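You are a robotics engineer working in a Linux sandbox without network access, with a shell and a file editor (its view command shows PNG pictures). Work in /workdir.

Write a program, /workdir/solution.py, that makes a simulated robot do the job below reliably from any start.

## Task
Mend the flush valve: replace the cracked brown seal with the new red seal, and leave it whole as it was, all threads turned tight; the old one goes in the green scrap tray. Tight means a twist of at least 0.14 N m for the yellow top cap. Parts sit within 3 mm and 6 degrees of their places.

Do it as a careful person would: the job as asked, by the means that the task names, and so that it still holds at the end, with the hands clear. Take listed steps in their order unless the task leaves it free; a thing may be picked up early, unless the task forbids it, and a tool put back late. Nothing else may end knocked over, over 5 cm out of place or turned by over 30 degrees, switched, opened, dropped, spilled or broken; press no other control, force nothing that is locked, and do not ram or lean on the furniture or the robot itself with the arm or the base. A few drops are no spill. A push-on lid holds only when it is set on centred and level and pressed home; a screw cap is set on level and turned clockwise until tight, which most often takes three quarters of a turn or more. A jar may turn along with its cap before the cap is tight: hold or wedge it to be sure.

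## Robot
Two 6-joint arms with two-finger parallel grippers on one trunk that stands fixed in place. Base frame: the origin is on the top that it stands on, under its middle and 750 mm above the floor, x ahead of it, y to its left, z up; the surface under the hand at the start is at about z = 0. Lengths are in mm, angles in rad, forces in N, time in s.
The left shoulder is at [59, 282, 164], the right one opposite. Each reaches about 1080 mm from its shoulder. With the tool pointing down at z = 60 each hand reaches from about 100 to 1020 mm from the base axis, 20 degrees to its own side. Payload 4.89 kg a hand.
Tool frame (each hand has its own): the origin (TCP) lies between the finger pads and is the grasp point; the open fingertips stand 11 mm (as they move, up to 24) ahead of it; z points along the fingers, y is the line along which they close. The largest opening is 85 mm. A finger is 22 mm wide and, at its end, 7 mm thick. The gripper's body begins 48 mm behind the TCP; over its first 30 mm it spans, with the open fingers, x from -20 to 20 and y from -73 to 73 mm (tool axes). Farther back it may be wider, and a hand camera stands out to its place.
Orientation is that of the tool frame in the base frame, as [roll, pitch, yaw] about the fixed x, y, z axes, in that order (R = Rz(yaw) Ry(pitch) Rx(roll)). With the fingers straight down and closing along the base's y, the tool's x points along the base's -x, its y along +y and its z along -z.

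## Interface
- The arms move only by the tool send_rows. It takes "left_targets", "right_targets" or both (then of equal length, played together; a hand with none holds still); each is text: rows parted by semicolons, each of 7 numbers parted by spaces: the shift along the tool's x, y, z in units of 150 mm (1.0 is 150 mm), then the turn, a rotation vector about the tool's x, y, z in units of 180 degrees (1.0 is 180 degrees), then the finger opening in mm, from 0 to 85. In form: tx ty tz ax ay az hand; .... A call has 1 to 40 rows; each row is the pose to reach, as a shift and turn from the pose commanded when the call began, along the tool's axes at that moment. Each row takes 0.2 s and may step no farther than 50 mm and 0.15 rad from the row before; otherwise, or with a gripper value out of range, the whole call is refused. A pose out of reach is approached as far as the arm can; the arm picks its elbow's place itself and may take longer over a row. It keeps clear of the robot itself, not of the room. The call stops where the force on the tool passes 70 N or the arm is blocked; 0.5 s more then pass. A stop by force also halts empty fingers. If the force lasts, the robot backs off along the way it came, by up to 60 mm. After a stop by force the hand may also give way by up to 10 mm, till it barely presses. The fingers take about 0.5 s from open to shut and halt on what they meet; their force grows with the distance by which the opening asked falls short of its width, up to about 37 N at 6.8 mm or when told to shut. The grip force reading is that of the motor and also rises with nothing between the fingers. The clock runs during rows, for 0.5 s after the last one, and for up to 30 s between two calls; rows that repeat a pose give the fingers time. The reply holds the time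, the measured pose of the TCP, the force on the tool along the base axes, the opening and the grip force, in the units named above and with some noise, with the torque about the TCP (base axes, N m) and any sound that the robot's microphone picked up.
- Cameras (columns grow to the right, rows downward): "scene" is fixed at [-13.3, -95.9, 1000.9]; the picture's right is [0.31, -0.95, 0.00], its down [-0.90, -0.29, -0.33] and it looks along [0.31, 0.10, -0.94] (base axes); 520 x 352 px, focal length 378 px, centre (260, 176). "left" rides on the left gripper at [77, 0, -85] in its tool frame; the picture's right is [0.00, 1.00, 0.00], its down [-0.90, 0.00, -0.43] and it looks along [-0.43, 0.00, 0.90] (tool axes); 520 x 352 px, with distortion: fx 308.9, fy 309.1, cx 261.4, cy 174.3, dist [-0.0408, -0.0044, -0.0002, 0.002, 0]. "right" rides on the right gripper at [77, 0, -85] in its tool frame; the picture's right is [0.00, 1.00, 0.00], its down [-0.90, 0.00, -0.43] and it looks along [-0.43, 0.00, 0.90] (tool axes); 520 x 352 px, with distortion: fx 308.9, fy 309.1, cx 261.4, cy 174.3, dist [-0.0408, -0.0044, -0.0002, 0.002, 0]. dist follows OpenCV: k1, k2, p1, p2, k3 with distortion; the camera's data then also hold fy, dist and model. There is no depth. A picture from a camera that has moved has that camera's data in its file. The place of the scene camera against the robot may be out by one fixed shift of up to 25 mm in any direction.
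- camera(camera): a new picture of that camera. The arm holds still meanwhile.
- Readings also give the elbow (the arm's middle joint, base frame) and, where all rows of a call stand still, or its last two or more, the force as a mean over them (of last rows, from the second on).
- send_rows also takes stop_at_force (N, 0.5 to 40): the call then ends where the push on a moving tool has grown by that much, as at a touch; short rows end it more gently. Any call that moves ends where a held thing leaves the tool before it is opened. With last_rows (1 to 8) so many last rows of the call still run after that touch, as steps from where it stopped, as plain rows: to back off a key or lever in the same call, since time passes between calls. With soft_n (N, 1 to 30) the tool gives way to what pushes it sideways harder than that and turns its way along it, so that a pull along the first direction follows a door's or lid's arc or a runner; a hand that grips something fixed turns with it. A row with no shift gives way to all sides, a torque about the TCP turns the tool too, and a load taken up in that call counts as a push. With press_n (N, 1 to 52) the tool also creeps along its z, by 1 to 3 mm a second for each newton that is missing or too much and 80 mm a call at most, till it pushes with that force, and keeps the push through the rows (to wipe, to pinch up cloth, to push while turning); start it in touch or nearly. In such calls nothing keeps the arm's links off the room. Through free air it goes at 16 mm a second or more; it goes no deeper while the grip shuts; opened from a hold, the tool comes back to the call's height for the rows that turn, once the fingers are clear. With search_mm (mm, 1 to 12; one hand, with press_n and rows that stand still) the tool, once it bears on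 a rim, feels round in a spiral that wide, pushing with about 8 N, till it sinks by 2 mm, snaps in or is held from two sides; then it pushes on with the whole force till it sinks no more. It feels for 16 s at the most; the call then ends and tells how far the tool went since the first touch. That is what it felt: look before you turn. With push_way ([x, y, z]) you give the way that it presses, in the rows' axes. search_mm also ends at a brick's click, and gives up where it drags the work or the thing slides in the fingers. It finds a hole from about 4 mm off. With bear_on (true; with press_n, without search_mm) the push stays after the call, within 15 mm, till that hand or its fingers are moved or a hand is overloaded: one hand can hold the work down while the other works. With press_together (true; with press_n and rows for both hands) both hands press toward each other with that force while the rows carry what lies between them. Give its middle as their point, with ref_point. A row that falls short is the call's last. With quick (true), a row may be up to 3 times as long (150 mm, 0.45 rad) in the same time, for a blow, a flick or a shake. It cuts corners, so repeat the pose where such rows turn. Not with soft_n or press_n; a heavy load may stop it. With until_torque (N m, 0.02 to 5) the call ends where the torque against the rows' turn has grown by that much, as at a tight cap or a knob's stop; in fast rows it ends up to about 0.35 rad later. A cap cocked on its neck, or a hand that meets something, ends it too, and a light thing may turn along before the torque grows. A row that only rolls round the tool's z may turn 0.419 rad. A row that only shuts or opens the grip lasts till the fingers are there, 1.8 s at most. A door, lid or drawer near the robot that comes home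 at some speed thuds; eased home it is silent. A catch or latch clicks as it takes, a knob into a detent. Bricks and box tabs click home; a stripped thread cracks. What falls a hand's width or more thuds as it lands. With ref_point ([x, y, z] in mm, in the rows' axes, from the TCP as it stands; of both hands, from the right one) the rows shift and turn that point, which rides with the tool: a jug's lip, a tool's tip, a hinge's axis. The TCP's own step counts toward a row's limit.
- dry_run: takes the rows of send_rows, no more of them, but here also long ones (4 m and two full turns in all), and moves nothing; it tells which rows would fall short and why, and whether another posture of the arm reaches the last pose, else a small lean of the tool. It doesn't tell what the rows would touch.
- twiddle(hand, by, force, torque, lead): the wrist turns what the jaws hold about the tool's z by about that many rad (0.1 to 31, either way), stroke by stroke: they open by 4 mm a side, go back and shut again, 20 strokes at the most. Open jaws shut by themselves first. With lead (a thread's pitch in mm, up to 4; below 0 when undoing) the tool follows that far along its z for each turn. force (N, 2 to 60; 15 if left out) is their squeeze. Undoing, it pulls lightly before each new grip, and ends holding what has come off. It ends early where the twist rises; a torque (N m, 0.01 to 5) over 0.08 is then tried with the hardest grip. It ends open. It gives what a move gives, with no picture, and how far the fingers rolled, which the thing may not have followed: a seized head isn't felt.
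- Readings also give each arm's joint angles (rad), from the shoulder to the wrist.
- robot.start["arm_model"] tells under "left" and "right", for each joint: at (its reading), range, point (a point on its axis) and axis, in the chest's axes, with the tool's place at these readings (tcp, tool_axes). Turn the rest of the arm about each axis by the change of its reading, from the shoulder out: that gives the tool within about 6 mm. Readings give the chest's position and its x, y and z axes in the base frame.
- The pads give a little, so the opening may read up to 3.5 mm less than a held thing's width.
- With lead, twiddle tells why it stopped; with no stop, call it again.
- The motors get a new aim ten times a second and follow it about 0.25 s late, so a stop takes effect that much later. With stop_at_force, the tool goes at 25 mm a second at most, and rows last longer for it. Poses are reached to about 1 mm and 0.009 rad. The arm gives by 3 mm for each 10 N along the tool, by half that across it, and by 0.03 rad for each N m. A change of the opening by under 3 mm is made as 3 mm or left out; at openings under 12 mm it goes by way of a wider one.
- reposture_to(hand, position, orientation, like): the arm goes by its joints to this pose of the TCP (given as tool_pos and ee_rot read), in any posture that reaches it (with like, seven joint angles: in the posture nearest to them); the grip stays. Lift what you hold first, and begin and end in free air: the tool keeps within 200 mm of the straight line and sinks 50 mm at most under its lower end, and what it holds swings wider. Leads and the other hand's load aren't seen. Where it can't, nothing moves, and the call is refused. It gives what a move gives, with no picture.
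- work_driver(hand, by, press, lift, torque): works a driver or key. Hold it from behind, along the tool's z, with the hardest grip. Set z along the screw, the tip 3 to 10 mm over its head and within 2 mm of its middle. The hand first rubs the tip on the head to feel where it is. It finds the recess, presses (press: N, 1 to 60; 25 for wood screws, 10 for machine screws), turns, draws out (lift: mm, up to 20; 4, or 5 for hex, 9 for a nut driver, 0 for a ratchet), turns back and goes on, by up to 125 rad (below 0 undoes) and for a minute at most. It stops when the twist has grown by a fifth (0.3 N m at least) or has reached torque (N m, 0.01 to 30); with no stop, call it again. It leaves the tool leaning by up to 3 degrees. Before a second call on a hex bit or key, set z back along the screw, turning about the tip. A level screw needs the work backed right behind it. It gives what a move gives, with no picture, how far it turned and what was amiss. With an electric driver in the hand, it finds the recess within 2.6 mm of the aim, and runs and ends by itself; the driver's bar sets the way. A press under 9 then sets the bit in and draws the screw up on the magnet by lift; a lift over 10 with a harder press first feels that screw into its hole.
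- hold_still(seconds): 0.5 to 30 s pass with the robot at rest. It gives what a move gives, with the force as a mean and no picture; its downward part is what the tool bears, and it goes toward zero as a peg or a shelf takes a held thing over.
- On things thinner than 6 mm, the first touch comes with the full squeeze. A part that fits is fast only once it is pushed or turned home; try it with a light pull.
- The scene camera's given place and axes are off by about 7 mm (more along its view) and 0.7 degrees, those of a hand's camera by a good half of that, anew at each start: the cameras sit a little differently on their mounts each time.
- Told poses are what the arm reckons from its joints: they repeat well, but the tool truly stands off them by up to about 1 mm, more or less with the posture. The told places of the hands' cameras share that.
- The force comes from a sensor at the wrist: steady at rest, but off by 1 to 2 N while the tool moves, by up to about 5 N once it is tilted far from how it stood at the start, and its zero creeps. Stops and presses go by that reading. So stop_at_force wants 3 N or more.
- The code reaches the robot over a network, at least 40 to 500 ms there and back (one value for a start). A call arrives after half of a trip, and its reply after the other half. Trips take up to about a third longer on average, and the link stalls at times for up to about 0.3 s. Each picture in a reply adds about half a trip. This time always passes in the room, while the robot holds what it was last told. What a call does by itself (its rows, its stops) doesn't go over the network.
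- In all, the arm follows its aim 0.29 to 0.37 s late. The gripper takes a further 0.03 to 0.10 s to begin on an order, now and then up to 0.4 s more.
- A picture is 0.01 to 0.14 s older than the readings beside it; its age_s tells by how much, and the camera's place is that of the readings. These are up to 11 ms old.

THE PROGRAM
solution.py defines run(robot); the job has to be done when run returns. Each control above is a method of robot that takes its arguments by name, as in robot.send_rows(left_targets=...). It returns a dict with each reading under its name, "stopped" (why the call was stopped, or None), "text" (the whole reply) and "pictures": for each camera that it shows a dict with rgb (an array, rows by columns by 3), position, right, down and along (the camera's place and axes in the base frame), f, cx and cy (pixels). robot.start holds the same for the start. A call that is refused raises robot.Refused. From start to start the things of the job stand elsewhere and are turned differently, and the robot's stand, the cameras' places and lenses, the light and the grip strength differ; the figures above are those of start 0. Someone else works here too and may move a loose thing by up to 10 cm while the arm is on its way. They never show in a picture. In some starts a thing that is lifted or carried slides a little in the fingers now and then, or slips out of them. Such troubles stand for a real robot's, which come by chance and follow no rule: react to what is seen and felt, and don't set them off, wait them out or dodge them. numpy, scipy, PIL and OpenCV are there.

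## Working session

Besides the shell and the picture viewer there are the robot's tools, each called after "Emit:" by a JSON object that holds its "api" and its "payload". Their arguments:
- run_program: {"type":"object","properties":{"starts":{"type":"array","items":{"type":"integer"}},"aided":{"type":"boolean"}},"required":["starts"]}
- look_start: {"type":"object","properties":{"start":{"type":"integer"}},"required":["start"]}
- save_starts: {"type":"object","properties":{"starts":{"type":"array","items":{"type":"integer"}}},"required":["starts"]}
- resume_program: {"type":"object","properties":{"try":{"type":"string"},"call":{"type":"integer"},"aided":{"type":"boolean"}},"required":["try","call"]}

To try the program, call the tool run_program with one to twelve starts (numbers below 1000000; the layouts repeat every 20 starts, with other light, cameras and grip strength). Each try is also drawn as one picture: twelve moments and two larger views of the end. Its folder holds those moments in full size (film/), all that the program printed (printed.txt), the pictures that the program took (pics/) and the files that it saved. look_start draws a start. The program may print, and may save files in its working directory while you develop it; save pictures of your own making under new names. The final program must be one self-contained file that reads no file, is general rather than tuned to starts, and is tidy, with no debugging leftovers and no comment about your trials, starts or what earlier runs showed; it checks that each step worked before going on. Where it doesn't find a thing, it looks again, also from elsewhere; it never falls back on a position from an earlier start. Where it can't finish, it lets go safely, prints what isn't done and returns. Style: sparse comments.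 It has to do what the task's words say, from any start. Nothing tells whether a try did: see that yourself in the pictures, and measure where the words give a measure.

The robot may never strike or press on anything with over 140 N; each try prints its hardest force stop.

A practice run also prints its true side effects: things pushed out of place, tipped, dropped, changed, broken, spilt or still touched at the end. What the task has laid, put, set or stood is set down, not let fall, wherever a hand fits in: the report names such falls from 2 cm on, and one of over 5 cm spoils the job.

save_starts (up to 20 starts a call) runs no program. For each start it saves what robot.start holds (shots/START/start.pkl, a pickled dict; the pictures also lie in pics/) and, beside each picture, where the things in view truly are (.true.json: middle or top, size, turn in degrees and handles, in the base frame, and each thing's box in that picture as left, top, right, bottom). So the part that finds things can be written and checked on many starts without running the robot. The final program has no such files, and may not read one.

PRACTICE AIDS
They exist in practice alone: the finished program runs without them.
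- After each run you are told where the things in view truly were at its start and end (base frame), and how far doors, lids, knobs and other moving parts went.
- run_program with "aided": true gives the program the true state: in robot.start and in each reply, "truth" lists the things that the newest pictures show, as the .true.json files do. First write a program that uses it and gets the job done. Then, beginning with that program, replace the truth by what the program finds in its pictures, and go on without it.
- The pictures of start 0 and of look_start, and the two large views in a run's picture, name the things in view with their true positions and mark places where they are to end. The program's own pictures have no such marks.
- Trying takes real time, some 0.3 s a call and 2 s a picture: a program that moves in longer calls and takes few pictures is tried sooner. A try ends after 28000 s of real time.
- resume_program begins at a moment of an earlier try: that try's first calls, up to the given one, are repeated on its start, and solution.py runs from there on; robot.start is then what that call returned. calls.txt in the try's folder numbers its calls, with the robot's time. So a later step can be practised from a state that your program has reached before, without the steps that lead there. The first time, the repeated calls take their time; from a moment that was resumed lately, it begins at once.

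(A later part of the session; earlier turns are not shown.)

View /workdir/v/a.png

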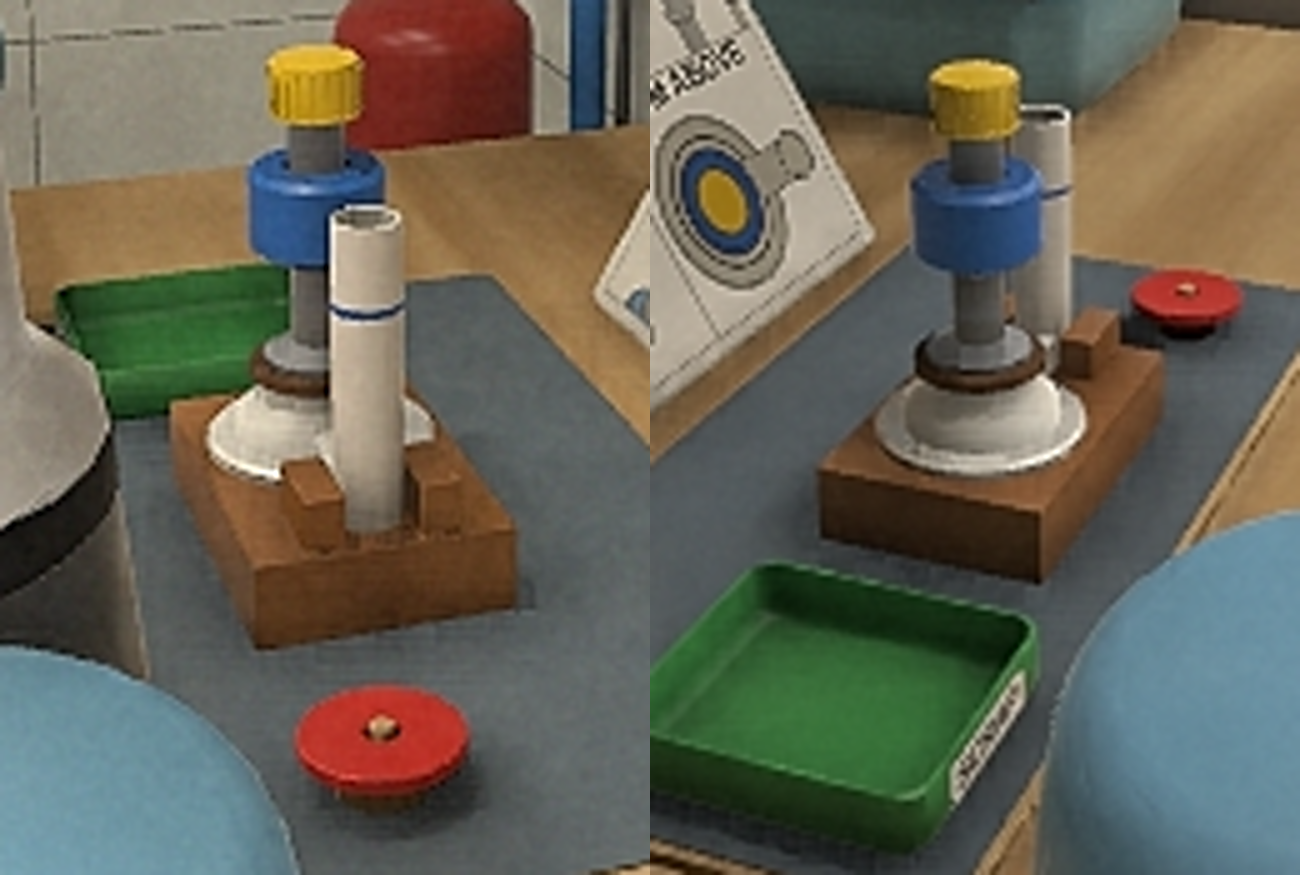

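```bash
mkdir -p /workdir/dev; cd /workdir/dev; cat > lib0.py <<'EOF'
import numpy as np, cv2, pickle
from scipy.spatial.transform import Rotation as Rot

def unit(v):
    v = np.asarray(v, float)
    return v / np.linalg.norm(v)

def tool_frame(az, tilt):
    """Fingers lean by tilt (deg) from straight down toward azimuth az; camera on the upper side for tilt>0."""
    return Rot.from_euler('z', az, degrees=True).as_matrix() @ Rot.from_euler('y', -tilt, degrees=True).as_matrix() @ np.diag([1., -1, -1])

class Arm:
    def __init__(s, robot, side, log):
        s.r, s.side, s.log = robot, side, log
        s.take(robot.start); s.cp, s.cR = s.p.copy(), s.R.copy(); s.grip = 85.
    def take(s, rep):
        k = s.side
        s.rep = rep
        s.p = np.array(rep[k + '_tool_pos'], float)
        s.R = Rot.from_euler('xyz', rep[k + '_ee_rot']).as_matrix()
        s.f = np.array(rep[k + '_contact_force']); s.tq = np.array(rep[k + '_ft_torque'])
        s.w = rep[k + '_width']; s.gf = rep[k + '_gripper_force']; s.q = rep[k + '_joint angles']
    def show(s, tag=''):
        print(f"[{s.rep['time_s']:.1f}] {s.side} {tag}: p={s.p} f={s.f} tq={s.tq} w={s.w} gf={s.gf} q={s.q} stop={s.rep['stopped']}")
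    def rows(s, poses):
        out = []
        for p, R, g in poses:
            t = s.cR.T @ (p - s.cp) / 150
            a = Rot.from_matrix(s.cR.T @ R).as_rotvec() / np.pi
            out.append(' '.join(f'{v:.5f}' for v in (*t, *a)) + f' {g:.1f}')
        return ';'.join(out)
    def path(s, p, R, g, step, turn):
        rv = Rot.from_matrix(s.cR.T @ R).as_rotvec()
        n = int(max(1, np.ceil(np.linalg.norm(p - s.cp) / step), np.ceil(np.linalg.norm(rv) / turn)))
        return [(s.cp + (p - s.cp) * i / n, s.cR @ Rot.from_rotvec(rv * i / n).as_matrix(), g) for i in range(1, n + 1)]
    def move(s, p=None, R=None, g=None, step=40, turn=.14, hold=0, **kw):
        p = s.cp if p is None else np.array(p, float); R = s.cR if R is None else R
        if g is not None: s.grip = g
        poses = s.path(p, R, s.grip, step, turn); poses += poses[-1:] * hold
        for i in range(0, len(poses), 40):
            ch = poses[i:i + 40]
            rep = s.r.send_rows(**{s.side + '_targets': s.rows(ch)}, **kw)
            s.take(rep)
            if rep['stopped'] or 'press_n' in kw or np.linalg.norm(s.p - ch[-1][0]) > 3:
                s.cp, s.cR = s.p.copy(), s.R.copy()
                print('  TEXT', [l for l in rep['text'].split('\n') if not l.startswith(('left_', 'right_', 'chest', 'time'))])
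                break
            s.cp, s.cR = ch[-1][:2]
        return rep
    def dry(s, p, R):
        return s.r.dry_run(**{s.side + '_targets': s.rows([(np.array(p, float), R, s.grip)])})['text']
    def look(s, tag='', cam=None):
        rep = s.r.camera(camera=cam or s.side)
        pic = rep['pictures'][cam or s.side]
        s.log.append(dict(tag=tag, pic=pic, p=s.p.copy(), R=s.R.copy(), truth=rep.get('truth'), w=s.w))
        pickle.dump(s.log, open('log.pkl', 'wb'))
        return pic

def aim(target, R, dist):
    """TCP place at which the hand camera looks at target from dist."""
    return np.array(target, float) - R @ (np.array([77, 0, -85.]) + dist * unit([-.43, 0, .9]))

def truth(rep, name):
    t = rep['truth']
    t = t['things'] if isinstance(t, dict) else t
    return [x for x in t if x['name'] == name][0]
EOF
cat > e1.py <<'EOF'

def run(robot):
    log = []
    L, Rr = Arm(robot, 'left', log), Arm(robot, 'right', log)
    print(robot.start.keys(), type(robot.start['truth']))
    V = np.array(truth(robot.start, 'yellow top cap')['centre']); V[2] = 0
    L.move(L.p + [0, 0, 100]); L.show()
    print(L.rep['text']); print(L.rep['pictures'].keys())
    R = tool_frame(180, 0)
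    L.move([340, 120, 370], R); L.show()
    L.move([450, 120, 300], R); L.look('leaf1')
    L.move([450, -50, 300], R); L.look('leaf2')
    L.move([400, -50, 240], R); L.look('leaf3')
    L.move([400, 120, 240], R); L.look('leaf4')
    L.move([400, 120, 330], R)
    L.move(V + [0, 0, 330], R); L.look('above'); L.show()
    L.move(V + [0, 0, 250], R); L.look('above2'); L.show()
    L.move(V + [0, 0, 330], R)
    for az in (-90, -60, -120, 0, 90, 180):
        for tilt in (45, 90, -45, -60):
            print(az, tilt, L.dry(V + [0, 0, 250], tool_frame(az, tilt)))
EOF
cat lib0.py e1.py > ../solution.py
```

```text
(no output)
```

Emit:
{"api": "run_program", "payload": {"starts": [0], "aided": true}}

```text
start 0: the program ran to its end; ended at 25 s after 40 calls; force stops 0; side effects: none; picture: runs/002_start0/film.png
truly, at the start (base frame, mm): new red seal middle [225.0, -145.0, 25.0], turned -90.0 degrees; grey lift tube middle [255.0, 45.0, 128.0], turned -90.0 degrees; blue float middle [255.0, 45.0, 141.0], turned -90.0 degrees; yellow top cap middle [255.0, 45.0, 190.0], turned -90.0 degrees; cracked brown seal middle [255.0, 45.0, 75.0], turned -90.0 degrees; valve scrap top [240.0, 210.0, 12.0], turned -90.0 degrees; flush valve leaflet middle [539.0, 23.0, 133.0], turned -88.0 degrees; pale blue wash basin middle [530.0, -537.0, 50.0], turned -90.0 degrees; small orange t-shirt middle [529.0, -546.0, 36.0], its own corners (two of the hem, then the upper outer ends) [[615.0, -532.0, 6.0], [537.0, -550.0, 5.0], [481.0, -447.0, 5.0], [586.0, -620.0, 5.0]], the middle of its top edge [439.0, -518.0, 6.0], 21% lying open; green scrap tray middle [240.0, 210.0, 21.0], turned -90.0 degrees; flush valve body middle [255.0, 26.0, 103.0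], turned -90.0 degrees; valve repair board middle [285.0, 35.0, 31.0], turned -90.0 degrees
truly, at the end (base frame, mm): new red seal middle [225.0, -145.0, 25.0], turned -90.0 degrees; grey lift tube middle [255.0, 45.0, 128.0], turned -90.0 degrees; blue float middle [255.0, 45.0, 141.0], turned -90.0 degrees; yellow top cap middle [255.0, 45.0, 190.0], turned -90.0 degrees; cracked brown seal middle [255.0, 45.0, 75.0], turned -90.0 degrees; valve scrap top [240.0, 210.0, 12.0], turned -90.0 degrees; flush valve body middle [255.0, 26.0, 103.0], turned -90.0 degrees; valve repair board middle [285.0, 35.0, 31.0], turned -90.0 degrees; pale blue wash basin middle [530.0, -537.0, 50.0], turned -90.0 degrees; small orange t-shirt middle [529.0, -546.0, 36.0], its own corners (two of the hem, then the upper outer ends) [[615.0, -532.0, 6.0], [537.0, -550.0, 5.0], [481.0, -447.0, 5.0], [586.0, -620.0, 5.0]], the middle of its top edge [439.0, -518.0, 6.0], 21% lying open; green scrap tray middle [240.0, 210.0, 21.0], turned -90.0 degrees; flush valve leaflet middle [539.0, 23.0, 133.0], turned -88.0 degrees
, 0.0, 0.3]
right_ft_torque: [0.0, 0.01, 0.01]
right_width: 85.2
right_gripper_force: 0.0
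right_joint angles: [0.009, -0.072, 0.0, 1.833, 1.761, 1.569, 0.009]
right_elbow: [28.9, -412.9, 588.2]
left joints allow a turn about the tool's z of: [2.967, -2.967]
the left forearm leant on something, up to 71 N
chest position: [0.1, -0.0, 164.0]
chest axes: [[1.0, 0.0, 0.0], [0.0, 1.0, 0.0], [0.0, 0.0, 1.0]]
hardest press of base, trunk or arm so far: 47 N
stops so far: 1
stopped in row 3 (left hand): the arm was blocked (forearm on something outside); the commanded pose is now the measured one
dict_keys([])
  TEXT ["left joints allow a turn about the tool's z of: [3.142, -2.793]", 'the left forearm leant on something, up to 40 N', 'hardest press of base, trunk or arm so far: 47 N', 'stops so far: 2', 'stopped in row 4 (left hand): the arm was blocked; the commanded pose is now the measured one']
[3.7] left : p=[457.6 231.4 329.4] f=[0.1 0.3 0.1] tq=[-0.06  0.02 -0.02] w=85.2 gf=0.1 q=[0.136, -0.169, 0.0, 1.768, 1.595, 1.576, 0.138] stop=stopped in row 4 (left hand): the arm was blocked; the commanded pose is now the measured one
[15.4] left : p=[254.9  45.3 330.5] f=[0.5 0.7 0.6] tq=[-0.1   0.09 -0.03] w=85.2 gf=0.0 q=[0.768, -0.218, 0.0, 1.806, 1.59, 1.573, 0.77] stop=None
[17.1] left : p=[254.7  44.9 251.1] f=[0.1 0.  0.5] tq=[-0.02  0.01 -0.01] w=85.2 gf=0.0 q=[0.768, -0.192, 0.0, 1.99, 1.798, 1.569, 0.77] stop=None
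-90 45 every row is in reach
-90 90 every row is in reach
-90 -45 every row is in reach
-90 -60 every row is in reach
-60 45 every row is in reach
-60 90 left hand would fall short: row 1 (row 1: the arm would meet the robot's body; short by 21.0 mm and 0.646 rad; another posture of the arm reaches the last pose)
-60 -45 every row is in reach
-60 -60 every row is in reach
-120 45 every row is in reach
-120 90 every row is in reach
-120 -45 every row is in reach
-120 -60 every row is in reach
0 45 every row is in reach
0 90 left hand would fall short: row 1 (row 1: joint 5 at its end (1 is at the shoulder); short by 14.0 mm and 0.559 rad; no clear posture reaches the last pose from here; it does with the tool turned by [0.0, -0.192, -0.192] rad about the base axes)
0 -45 every row is in reach
0 -60 every row is in reach
90 45 every row is in reach
90 90 every row is in reach
90 -45 every row is in reach
90 -60 every row is in reach
180 45 every row is in reach
180 90 every row is in reach
180 -45 every row is in reach
180 -60 every row is in reach
```

View /workdir/runs/002_start0/film.png

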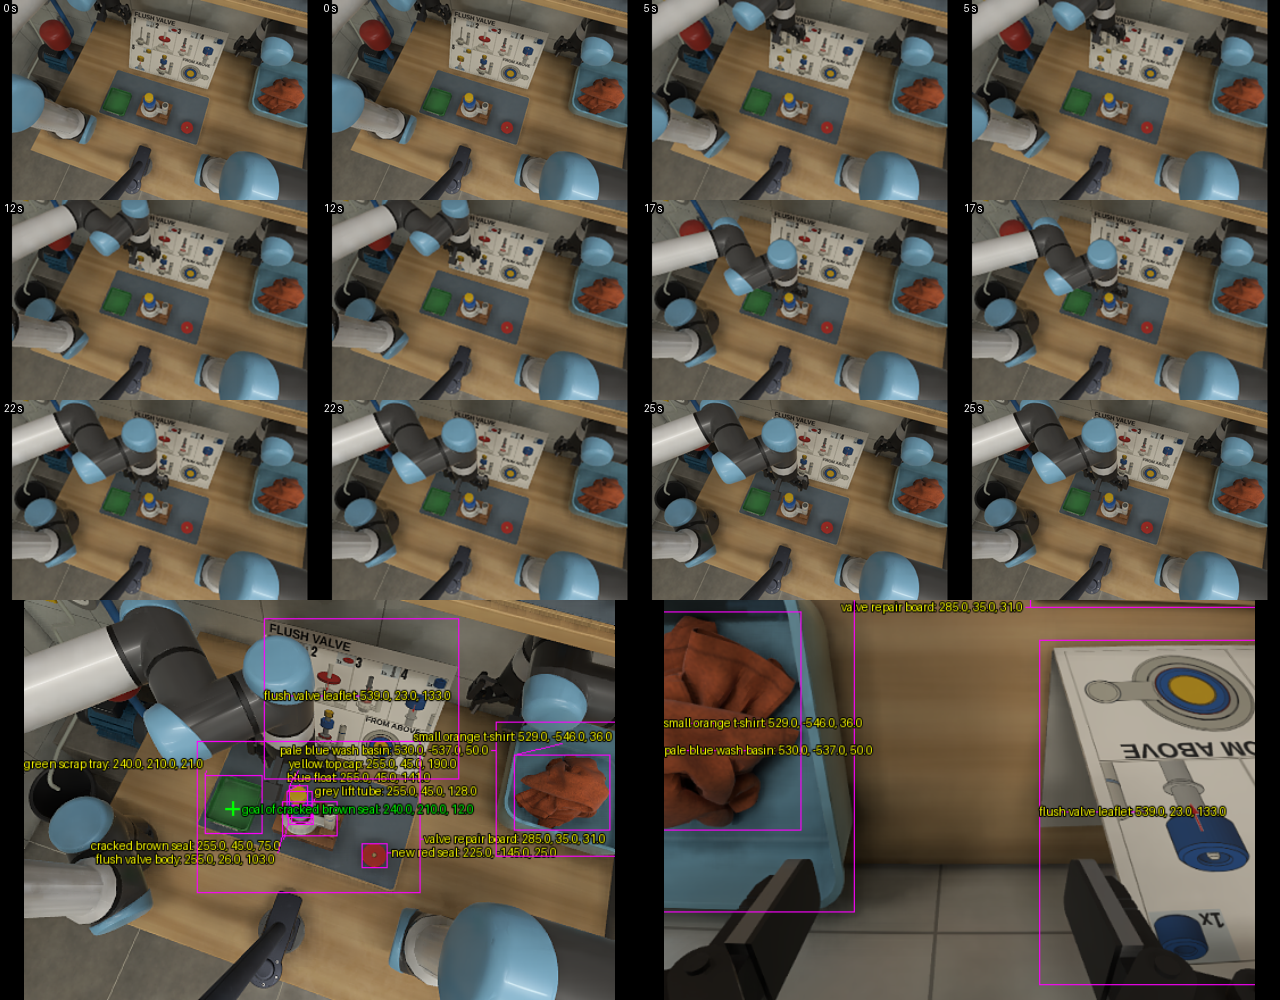

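```bash
cd /workdir; ls runs/002_start0 runs/002_start0/*/; head -12 runs/002_start0/printed.txt | cut -c1-600; head -8 runs/002_start0/calls.txt | cut -c1-200
```

```text
runs/002_start0:
calls.txt
film
film.png
log.pkl
pics
printed.txt
solution.py

runs/002_start0/film/:
00_0s.png
01_0s.png
02_5s.png
03_5s.png
04_12s.png
05_12s.png
06_17s.png
07_17s.png
08_22s.png
09_22s.png
10_25s.png
11_25s.png

runs/002_start0/pics/:
000_left.json
000_left.png
000_right.json
000_right.png
000_scene.json
000_scene.png
005_left.json
005_left.png
007_left.json
007_left.png
009_left.json
009_left.png
012_left.json
012_left.png
015_left.json
015_left.png
018_left.json
018_left.png
dict_keys(['stopped', 'text', 'time_s', 'left_tool_pos', 'left_ee_rot', 'left_contact_force', 'left_ft_torque', 'left_width', 'left_gripper_force', 'left_joint angles', 'left_elbow', 'right_tool_pos', 'right_ee_rot', 'right_contact_force', 'right_ft_torque', 'right_width', 'right_gripper_force', 'right_joint angles', 'right_elbow', 'chest position', 'chest axes', 'truth', 'pictures', 'arm_model']) <class 'list'>
  TEXT ["left joints allow a turn about the tool's z of: [2.967, -2.967]", 'the left forearm leant on something, up to 71 N', 'hardest press of base, trunk or arm so far: 47 N', 'stops so far: 1', 'stopped in row 3 (left hand): the arm was blocked (forearm on something outside); the commanded pose is now the measured one']
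[2.1] left : p=[511.2 281.4 316. ] f=[0.  0.  0.7] tq=[-0.01  0.    0.  ] w=85.2 gf=0.1 q=[0.01, -0.091, 0.0, 1.737, 1.646, 1.571, 0.01] stop=stopped in row 3 (left hand): the arm was blocked (forearm on something outside); the commanded pose is now the measured one
time_s: 2.1
left_tool_pos: [511.2, 281.4, 316.0]
left_ee_rot: [3.142, 0.0, 3.142]
left_contact_force: [0.0, 0.0, 0.7]
left_ft_torque: [-0.01, 0.0, 0.0]
left_width: 85.2
left_gripper_force: 0.1
left_joint angles: [0.01, -0.091, 0.0, 1.737, 1.646, 1.571, 0.01]
left_elbow: [22.1, 412.9, 586.9]
1 2.1 s send_rows
2 3.7 s send_rows
3 5.4 s send_rows
4 5.6 s camera
5 7.6 s send_rows
6 7.9 s camera
7 9.3 s send_rows
8 9.6 s camera
```

```bash
cd /workdir; cat > dev/mont.py <<'EOF'
import sys,pickle,cv2,numpy as np
def mont(ims,cols,path,scale=1,tags=None):
    ims=[cv2.resize(i,None,fx=scale,fy=scale,interpolation=cv2.INTER_CUBIC) if scale!=1 else i.copy() for i in ims]
    h=max(i.shape[0] for i in ims); w=max(i.shape[1] for i in ims)
    ims=[np.pad(i,((0,h-i.shape[0]),(0,w-i.shape[1]),(0,0))) for i in ims]
    if tags:
        for i,t in zip(ims,tags): cv2.putText(i,str(t),(4,14),0,.5,(255,255,0),1,cv2.LINE_AA)
    while len(ims)%cols: ims.append(ims[0]*0)
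    cv2.imwrite(path,np.vstack([np.hstack(ims[k:k+cols]) for k in range(0,len(ims),cols)])[...,::-1])
if __name__=='__main__':
    log=pickle.load(open(sys.argv[1]+'/log.pkl','rb'))
    cols=int(sys.argv[2]); sc=float(sys.argv[3])
    idx=[int(a) for a in sys.argv[4:]] or range(len(log))
    mont([log[i]['pic']['rgb'] for i in idx],cols,'/workdir/v/a.png',sc,[f"{i} {log[i]['tag']}" for i in idx])
EOF
python3 - <<'EOF'
import sys; sys.path.insert(0,'dev')
from mont import *
log=pickle.load(open('runs/002_start0/log.pkl','rb'))
mont([np.ascontiguousarray(l['pic']['rgb'][::-1,::-1]) for l in log],2,'v/a.png',1.4)
L=lambda i,c='scene':pickle.load(open(f'shots/{i}/start.pkl','rb'))['pictures'][c]['rgb']
mont([L(i) for i in (11,18,12,13)],2,'v/b.png',1.4)
EOF
```

```text
(no output)
```

View /workdir/v/a.png

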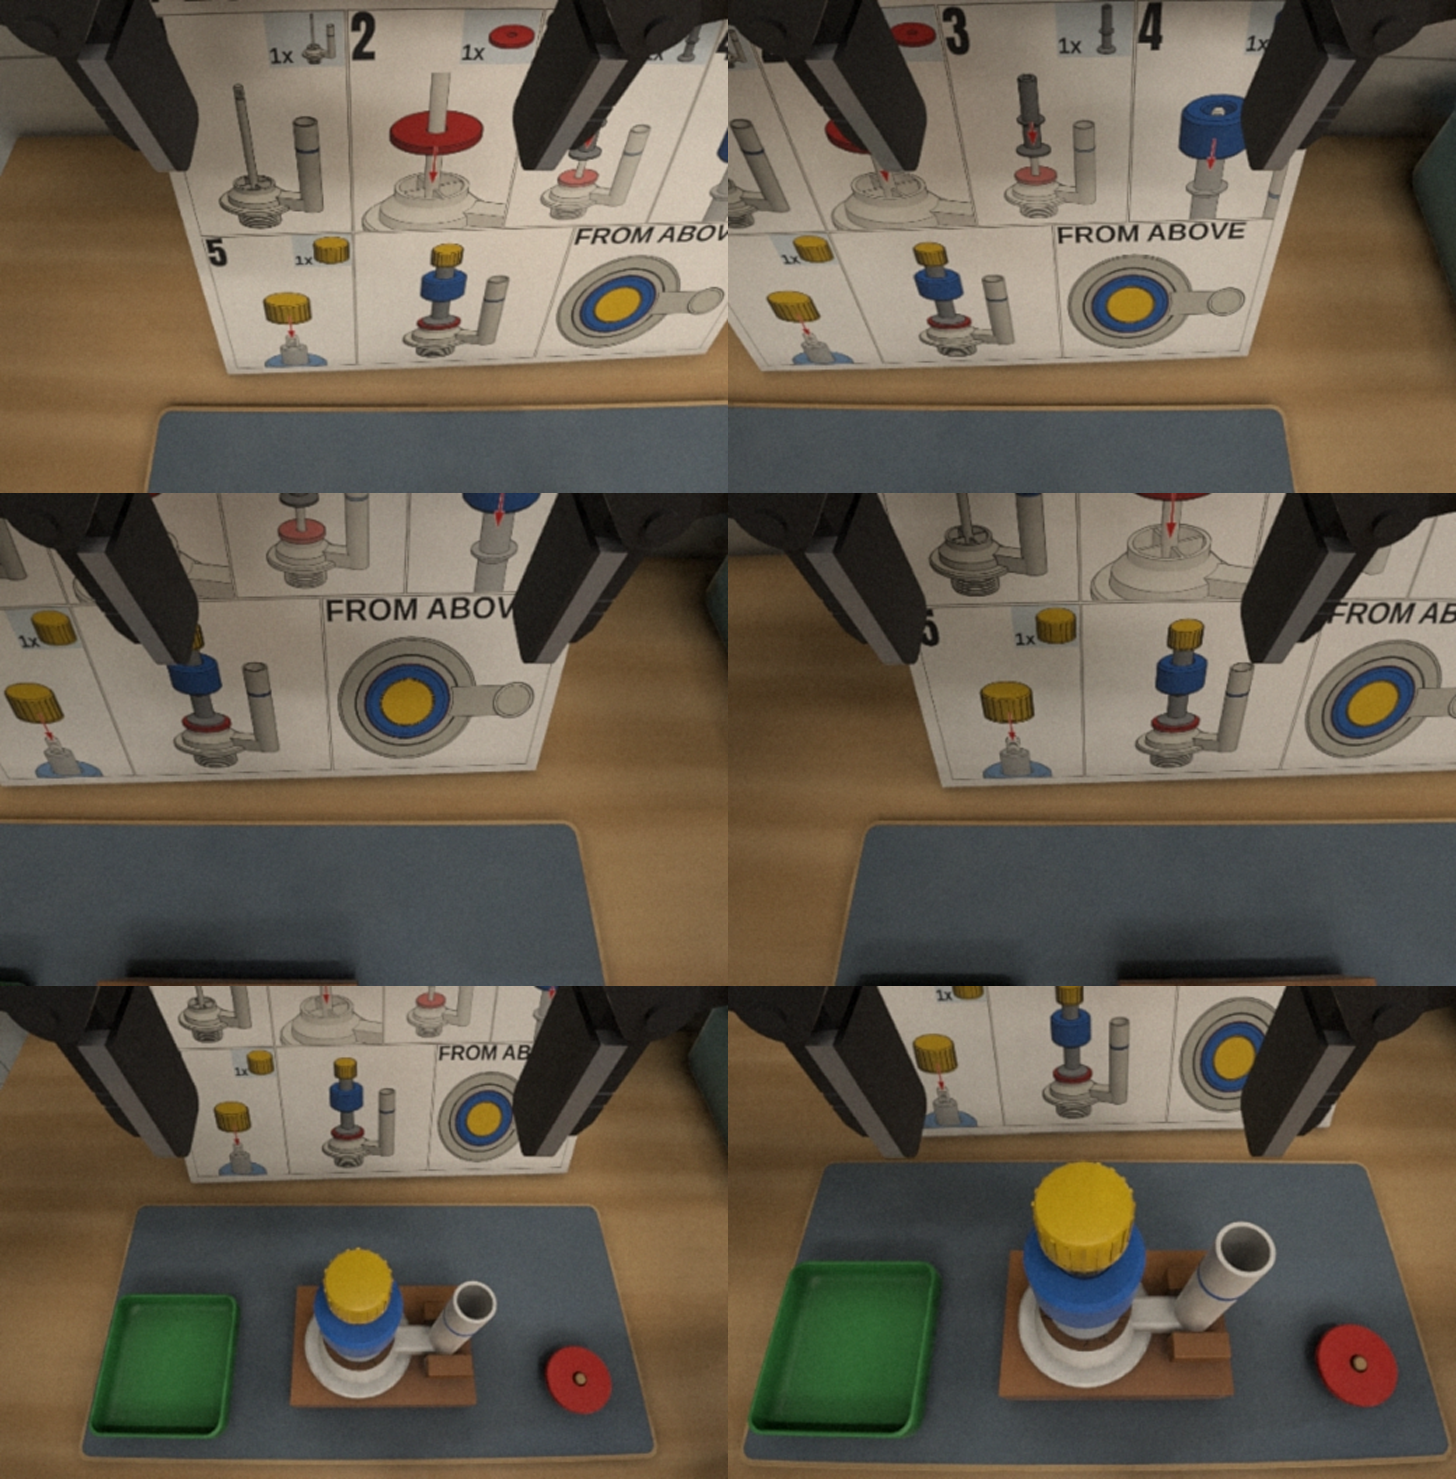

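View /workdir/v/b.png

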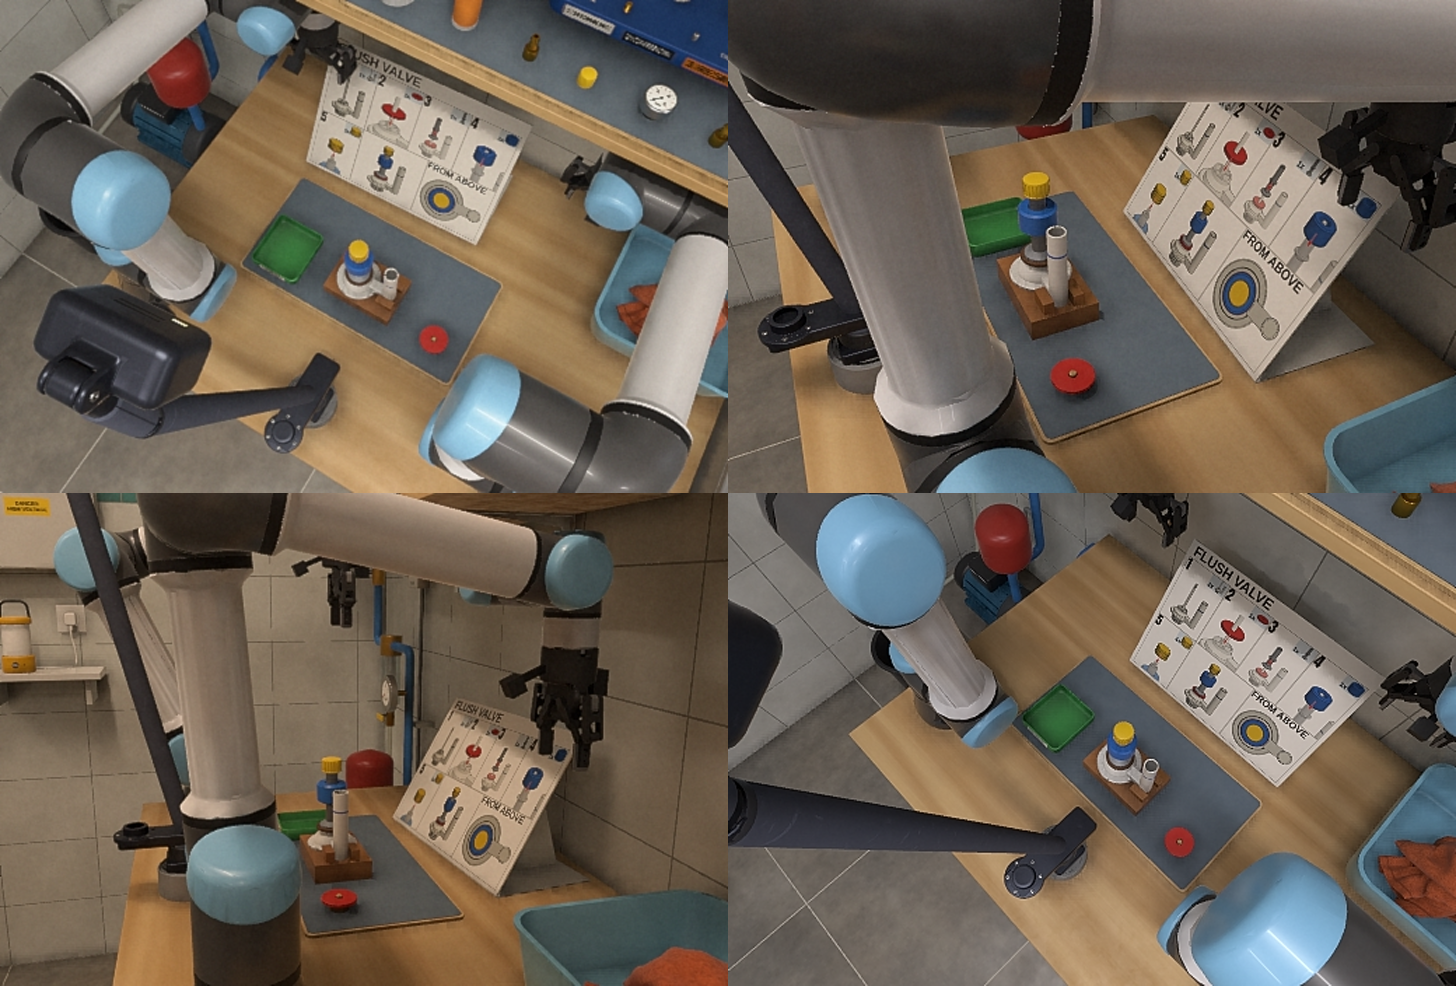

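```bash
cd /workdir; cat > dev/geo.py <<'EOF'
import numpy as np, cv2, pickle, json
def ray(pic,u,v):
    K=np.array([[pic['f'],0,pic['cx']],[0,pic.get('fy',pic['f']),pic['cy']],[0,0,1]])
    x,y=cv2.undistortPoints(np.array([[[u,v]]],float),K,np.array(pic.get('dist',[0]*5),float))[0,0]
    return pic['right']*x+pic['down']*y+pic['along']
def atz(pic,u,v,z):
    r=ray(pic,u,v); return pic['position']+r*(z-pic['position'][2])/r[2]
def proj(pic,P):
    d=np.atleast_2d(P)-pic['position']; c=np.stack([d@pic['right'],d@pic['down'],d@pic['along']],-1)
    K=np.array([[pic['f'],0,pic['cx']],[0,pic.get('fy',pic['f']),pic['cy']],[0,0,1]])
    return cv2.projectPoints(c,np.zeros(3),np.zeros(3),K,np.array(pic.get('dist',[0]*5),float))[0][:,0]
S=lambda i:pickle.load(open(f'/workdir/shots/{i}/start.pkl','rb'))
def T(i): return {t['name']:t for t in json.load(open(f'/workdir/shots/{i}/pics/000_scene.true.json'))['things']}
EOF
python3 - <<'EOF'
import sys; sys.path.insert(0,'dev')
from geo import *; from mont import mont
ims=[]
for i in (11,12,13,5,6,18):
    p=S(i)['pictures']['scene']; V=np.array(T(i)['yellow top cap']['centre']); im=p['rgb'].copy()
    def line(a,b,c):
        P=np.linspace(a,b,60); P=P[(P-p['position'])@p['along']>50]
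        for u in proj(p,P): cv2.circle(im,tuple(np.round(u).astype(int).tolist()),1,c,-1)
    line([V[0]+170,-800,610],[V[0]+170,800,610],(255,0,0))
    line([V[0]+415,-800,0],[V[0]+415,800,0],(0,255,0))
    line([0,0,110],[-50,0,700],(255,0,255))
    ims.append(im)
mont(ims,2,'v/a.png',1.3)
EOF
```

```text
(no output)
```

View /workdir/v/a.png

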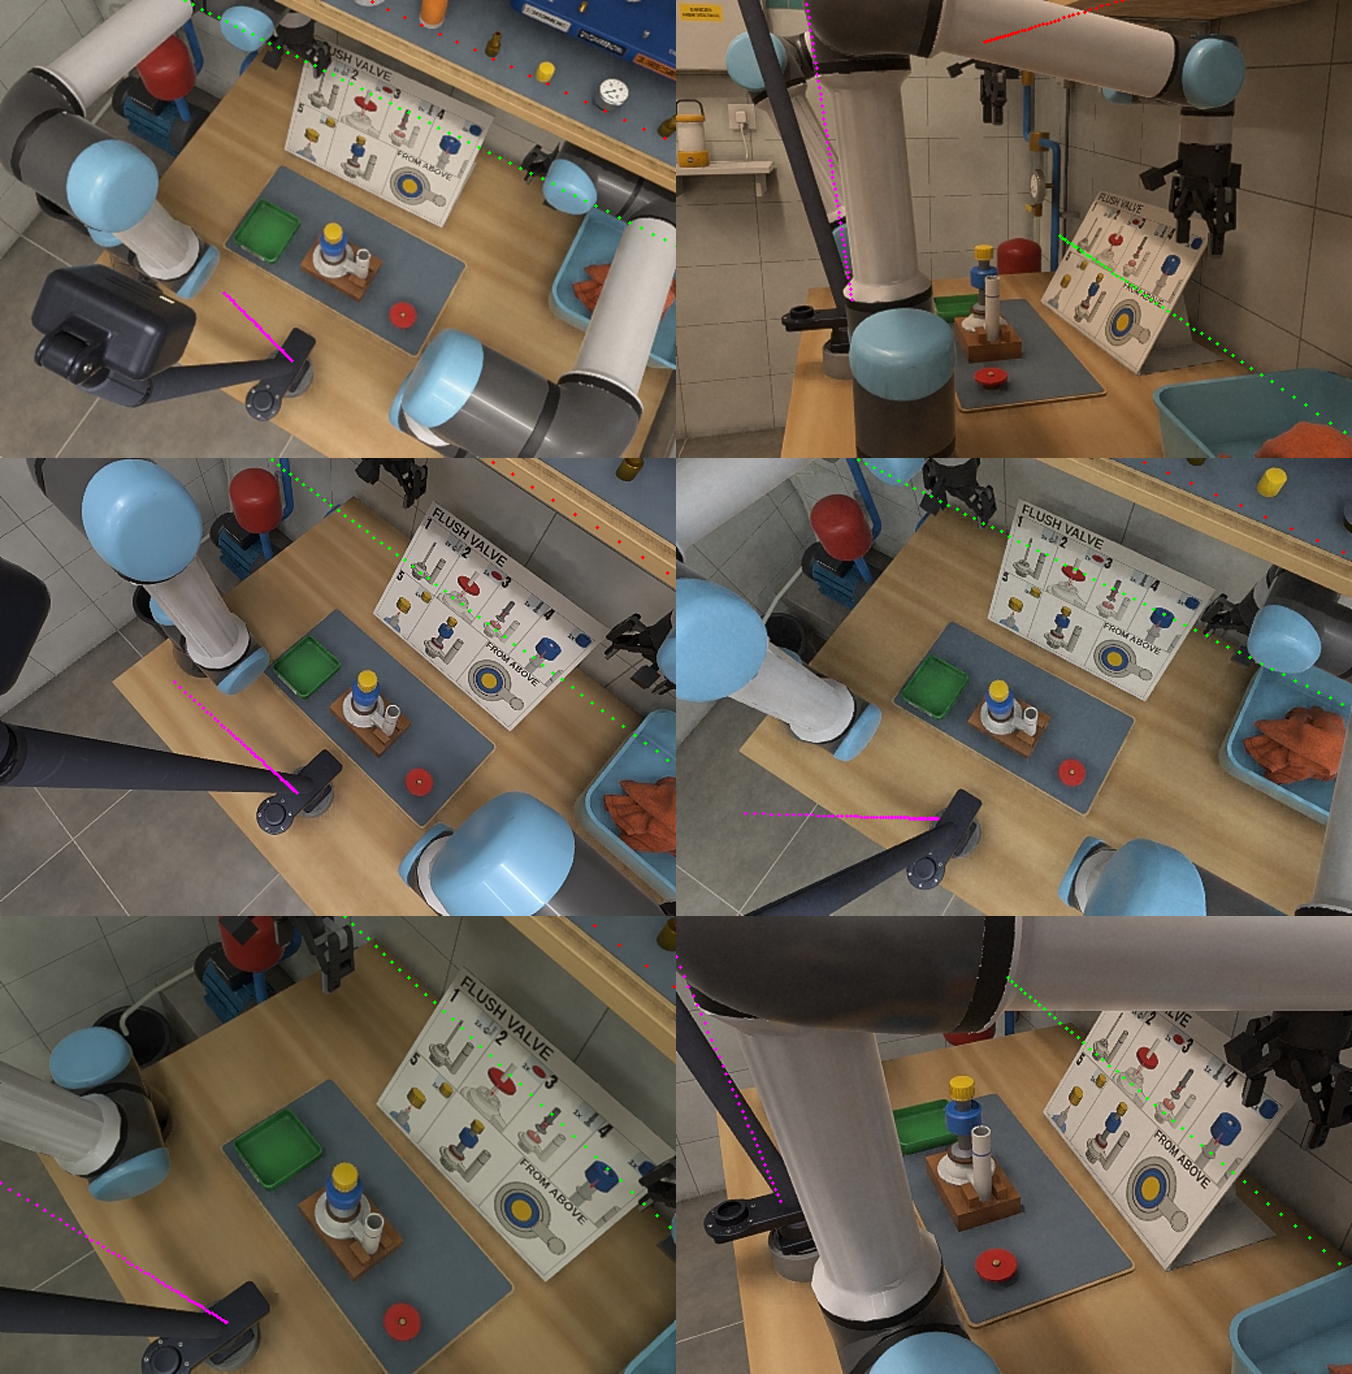

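```bash
cd /workdir; python3 - <<'EOF'
import sys; sys.path.insert(0,'dev')
from geo import *; from mont import mont
for i,pts in {11:[(292,32),(520,146)],5:[(288,0),(520,101)],6:[(377,0),(520,120)],13:[(331,0),(520,128)]}.items():
    p=S(i)['pictures']['scene']; V=np.array(T(i)['yellow top cap']['centre'])
    print(i,[(z,[round(atz(p,*q,z)[0]-V[0]) for q in pts]) for z in (560,600,640,680)])
ims=[]
for i in (12,7,4,10,16,19,3,18):
    p=S(i)['pictures']['scene']; V=np.array(T(i)['yellow top cap']['centre']); im=p['rgb'].copy()
    def line(a,b,c):
        P=np.linspace(a,b,60); P=P[(P-p['position'])@p['along']>50]
        for u in proj(p,P): cv2.circle(im,tuple(np.round(u).astype(int).tolist()),1,c,-1)
    line([V[0]+115,-800,610],[V[0]+115,800,610],(255,0,0))
    ims.append(im)
mont(ims,3,'v/a.png',1)
EOF
```

```text
11 [(560, [152, 143]), (600, [123, 114]), (640, [93, 85]), (680, [64, 56])]
5 [(560, [170, 180]), (600, [133, 142]), (640, [95, 103]), (680, [58, 65])]
6 [(560, [155, 155]), (600, [118, 118]), (640, [81, 81]), (680, [44, 44])]
13 [(560, [176, 172]), (600, [135, 131]), (640, [94, 91]), (680, [54, 51])]
```

View /workdir/v/a.png

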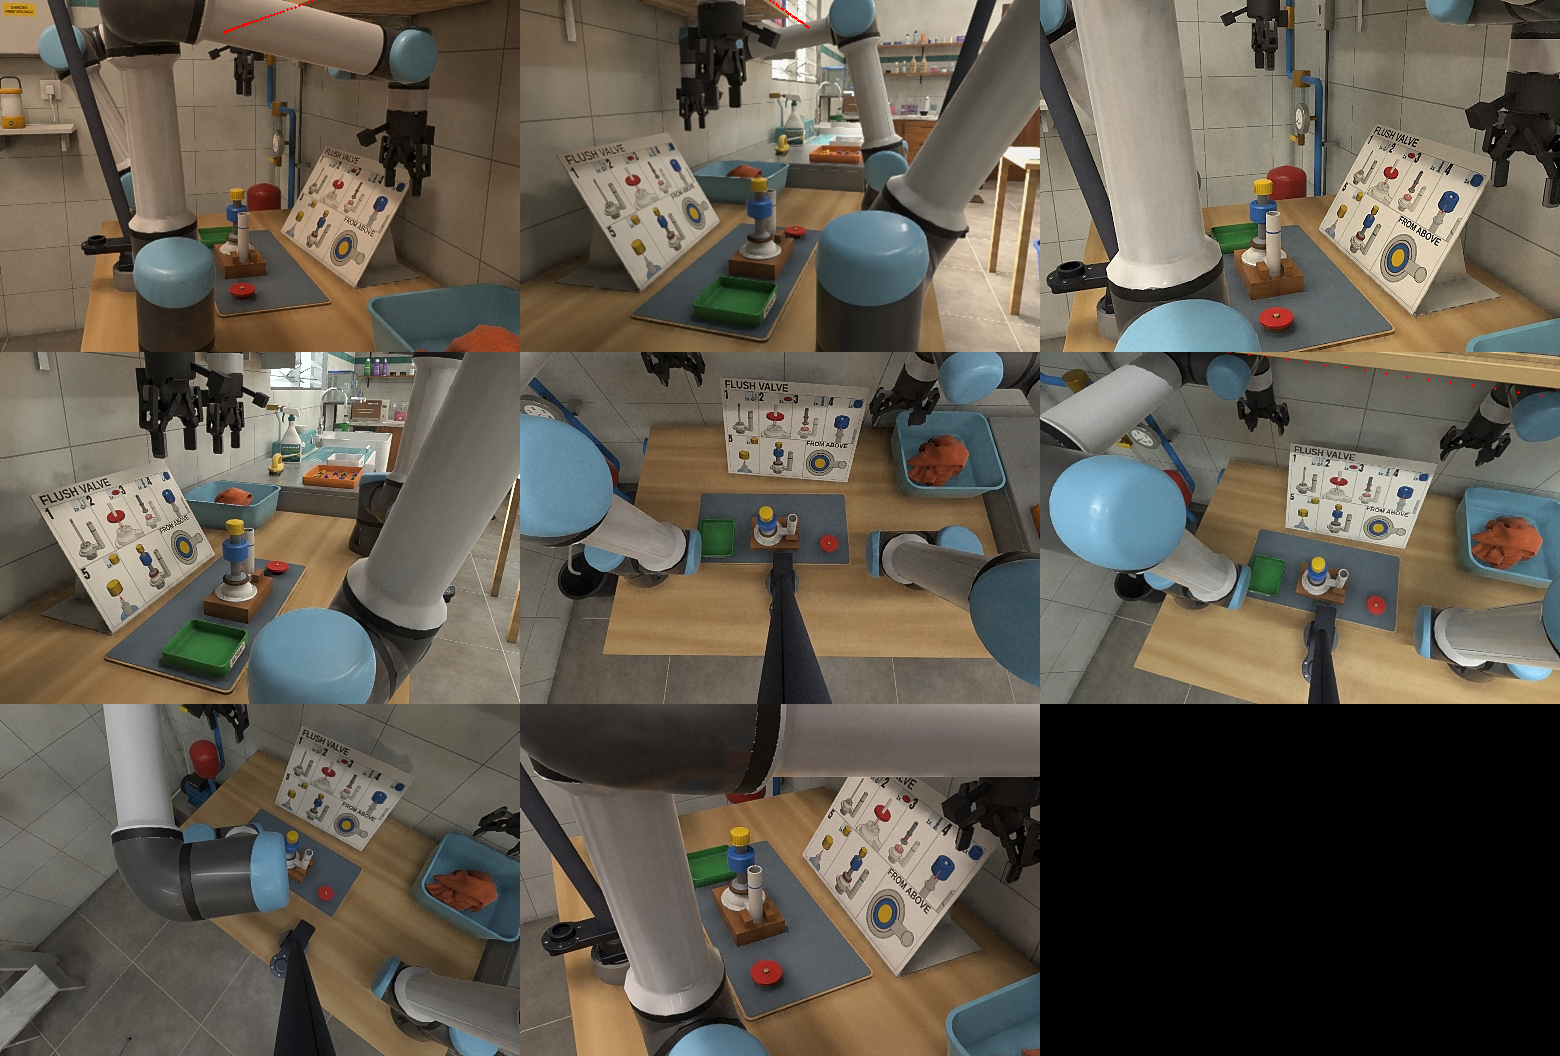

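```bash
cd /workdir/dev; cat > e2.py <<'EOF'

def extra(rep):
    print('  TEXT', [l for l in rep['text'].split('\n') if not l.startswith(('left_', 'right_', 'chest', 'time'))])
def tr(a, *names):
    for n in names:
        try:
            t = truth(a.rep, n); print('   ', n, t['centre'], t['yaw'], t['tilt'], t['foot_top_z'])
        except Exception as e: print('   ', n, 'unseen')
def run(robot):
    log = []
    L, Rr = Arm(robot, 'left', log), Arm(robot, 'right', log)
    V = np.array(truth(robot.start, 'yellow top cap')['centre']); V[2] = 0
    R = tool_frame(180, 0)
    L.move([350, 250, 272], R); L.show()
    L.move(V + [0, 0, 260], R); L.look('above'); L.show()
    for az in (90, 270):
        L.move(V + [0, 0, 260], tool_frame(az, 0)); L.look(f'above{az}'); L.show()
        L.move(V + [0, 0, 260], R)
    L.move(V + [0, 0, 204], R, g=60); L.look('atcap'); L.show()
    L.move(g=30, hold=3); L.show('grip'); L.look('gripcap')
    L.move(g=50, hold=2)
    for i in range(4):
        rep = robot.twiddle(hand='left', by=-6.28, force=30, lead=-2.5)
        L.take(rep); L.cp, L.cR = L.p.copy(), L.R.copy(); L.show('tw'); extra(rep); L.look('tw'); L.rep = robot.camera(camera='left'); tr(L, 'yellow top cap')
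        if L.w < 38: break
EOF
cat lib0.py e2.py > ../solution.py
```

```text
(no output)
```

Emit:
{"api": "run_program", "payload": {"starts": [0], "aided": true}}

```text
start 0: the program ran to its end; ended at 163 s after 26 calls; force stops 0; side effects: valve cap is still touched; picture: runs/003_start0/film.png
truly, at the start (base frame, mm): new red seal middle [225.0, -145.0, 25.0], turned -90.0 degrees; grey lift tube middle [255.0, 45.0, 128.0], turned -90.0 degrees; blue float middle [255.0, 45.0, 141.0], turned -90.0 degrees; yellow top cap middle [255.0, 45.0, 190.0], turned -90.0 degrees; cracked brown seal middle [255.0, 45.0, 75.0], turned -90.0 degrees; valve scrap top [240.0, 210.0, 12.0], turned -90.0 degrees; flush valve leaflet middle [539.0, 23.0, 133.0], turned -88.0 degrees; pale blue wash basin middle [530.0, -537.0, 50.0], turned -90.0 degrees; small orange t-shirt middle [529.0, -546.0, 36.0], its own corners (two of the hem, then the upper outer ends) [[615.0, -532.0, 6.0], [537.0, -550.0, 5.0], [481.0, -447.0, 5.0], [586.0, -620.0, 5.0]], the middle of its top edge [439.0, -518.0, 6.0], 21% lying open; green scrap tray middle [240.0, 210.0, 21.0], turned -90.0 degrees; flush valve body middle [255.0, 26.0, 103.0], turned -90.0 degrees; valve repair board middle [285.0, 35.0, 31.0], turned -90.0 degrees
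truly, at the end (base frame, mm): new red seal middle [225.0, -145.0, 25.0], turned -90.0 degrees; grey lift tube middle [254.0, 46.0, 128.0], turned -89.0 degrees; blue float middle [254.0, 47.0, 141.0], turned -89.0 degrees; yellow top cap middle [254.0, 46.0, 205.0], turned 19.0 degrees; cracked brown seal middle [254.0, 46.0, 75.0], turned -89.0 degrees; valve scrap top [240.0, 210.0, 12.0], turned -90.0 degrees; flush valve body middle [255.0, 27.0, 103.0], turned -89.0 degrees; valve repair board middle [285.0, 35.0, 31.0], turned -90.0 degrees; green scrap tray middle [240.0, 210.0, 21.0], turned -90.0 degrees; flush valve leaflet middle [539.0, 23.0, 133.0], turned -88.0 degrees; pale blue wash basin middle [530.0, -537.0, 50.0], turned -90.0 degrees; small orange t-shirt middle [529.0, -546.0, 36.0], its own corners (two of the hem, then the upper outer ends) [[615.0, -532.0, 6.0], [537.0, -550.0, 5.0], [481.0, -447.0, 5.0], [586.0, -620.0, 5.0]], the middle of its top edge [439.0, -518.0, 6.0], 21% lying open
[1.8] left : p=[349.7 250.  271.8] f=[ 0.1  0.1 -0.2] tq=[ 0.    0.02 -0.01] w=85.2 gf=0.1 q=[0.12, -0.445, 0.0, 2.103, 1.662, 1.573, 0.122] stop=None
[3.9] left : p=[254.1  45.2 260. ] f=[-0.4  0.9 -0.3] tq=[-0.14 -0.04 -0.01] w=85.2 gf=0.1 q=[0.771, -0.195, 0.0, 1.97, 1.772, 1.576, 0.773] stop=None
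[7.6] left : p=[255.   45.2 259.3] f=[-0.9  1.5  0.5] tq=[-0.21 -0.13 -0.02] w=85.2 gf=0.1 q=[0.768, -0.197, 0.0, 1.97, 1.772, 1.569, -0.801] stop=None
[14.6] left : p=[255.   45.2 259.5] f=[-0.3  0.7  0.2] tq=[-0.1  -0.04  0.  ] w=85.2 gf=0.1 q=[0.77, -0.195, 0.0, 1.97, 1.773, 1.573, 2.34] stop=None
[19.6] left : p=[255.2  44.6 203.7] f=[0.2 0.1 0.5] tq=[0.   0.02 0.01] w=60.4 gf=0.1 q=[0.77, -0.155, 0.0, 2.087, 1.932, 1.571, 0.77] stop=None
[22.5] left grip: p=[254.9  44.7 204. ] f=[-1.4 -0.1  0.3] tq=[-0.02 -0.13 -0.01] w=36.0 gf=22.2 q=[0.771, -0.155, 0.0, 2.086, 1.93, 1.574, 0.771] stop=None
[72.2] left tw: p=[254.8  46.2 207.4] f=[-0.3  0.3  0.4] tq=[-0.05 -0.06 -0.02] w=54.0 gf=0.0 q=[0.77, -0.166, 0.0, 2.086, 1.929, 1.576, 0.757] stop=None
  TEXT ['fingers rolled: -6.283', 'strokes: 5']
    yellow top cap [254.0, 46.0, 193.0] -90.0 0 [182.0, 204.0]
[111.4] left tw: p=[254.1  46.1 210.7] f=[0.3 0.6 0.1] tq=[-0.09  0.05 -0.03] w=54.0 gf=0.1 q=[0.78, -0.164, 0.0, 2.075, 1.915, 1.592, 0.756] stop=None
  TEXT ['fingers rolled: -6.283', 'strokes: 4']
    yellow top cap [254.0, 46.0, 196.0] -91.0 0 [185.0, 207.0]
[152.3] left tw: p=[253.5  46.6 214.8] f=[1.  0.3 0.3] tq=[-0.05  0.15  0.  ] w=54.0 gf=0.0 q=[0.782, -0.166, 0.0, 2.065, 1.899, 1.592, 0.752] stop=None
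  TEXT ['fingers rolled: -6.283', 'strokes: 4']
    yellow top cap [254.0, 46.0, 199.0] -91.0 0 [188.0, 210.0]
[161.7] left tw: p=[254.1  45.7 220.6] f=[ 0.   0.6 -0.3] tq=[-0.11 -0.01 -0.02] w=36.0 gf=36.7 q=[0.78, -0.169, 0.0, 2.051, 1.88, 1.59, 2.676] stop=it has come off its thread and is still held
  TEXT ['fingers rolled: -1.92', 'strokes: 2', 'stopped: it has come off its thread and is still held']
    yellow top cap [254.0, 46.0, 205.0] 19.0 2 [193.0, 216.0]
```

```bash
cd /workdir; python3 dev/mont.py runs/003_start0 3 1 0 1 2 3 4 8; cat runs/003_start0/calls.txt | tail -12
```

```text
15 72.2 s twiddle
16 72.4 s camera
17 72.8 s camera
18 111.4 s twiddle
19 111.7 s camera
20 112.1 s camera
21 152.3 s twiddle
22 152.6 s camera
23 153.0 s camera
24 161.7 s twiddle
25 161.9 s camera
26 162.3 s camera
```

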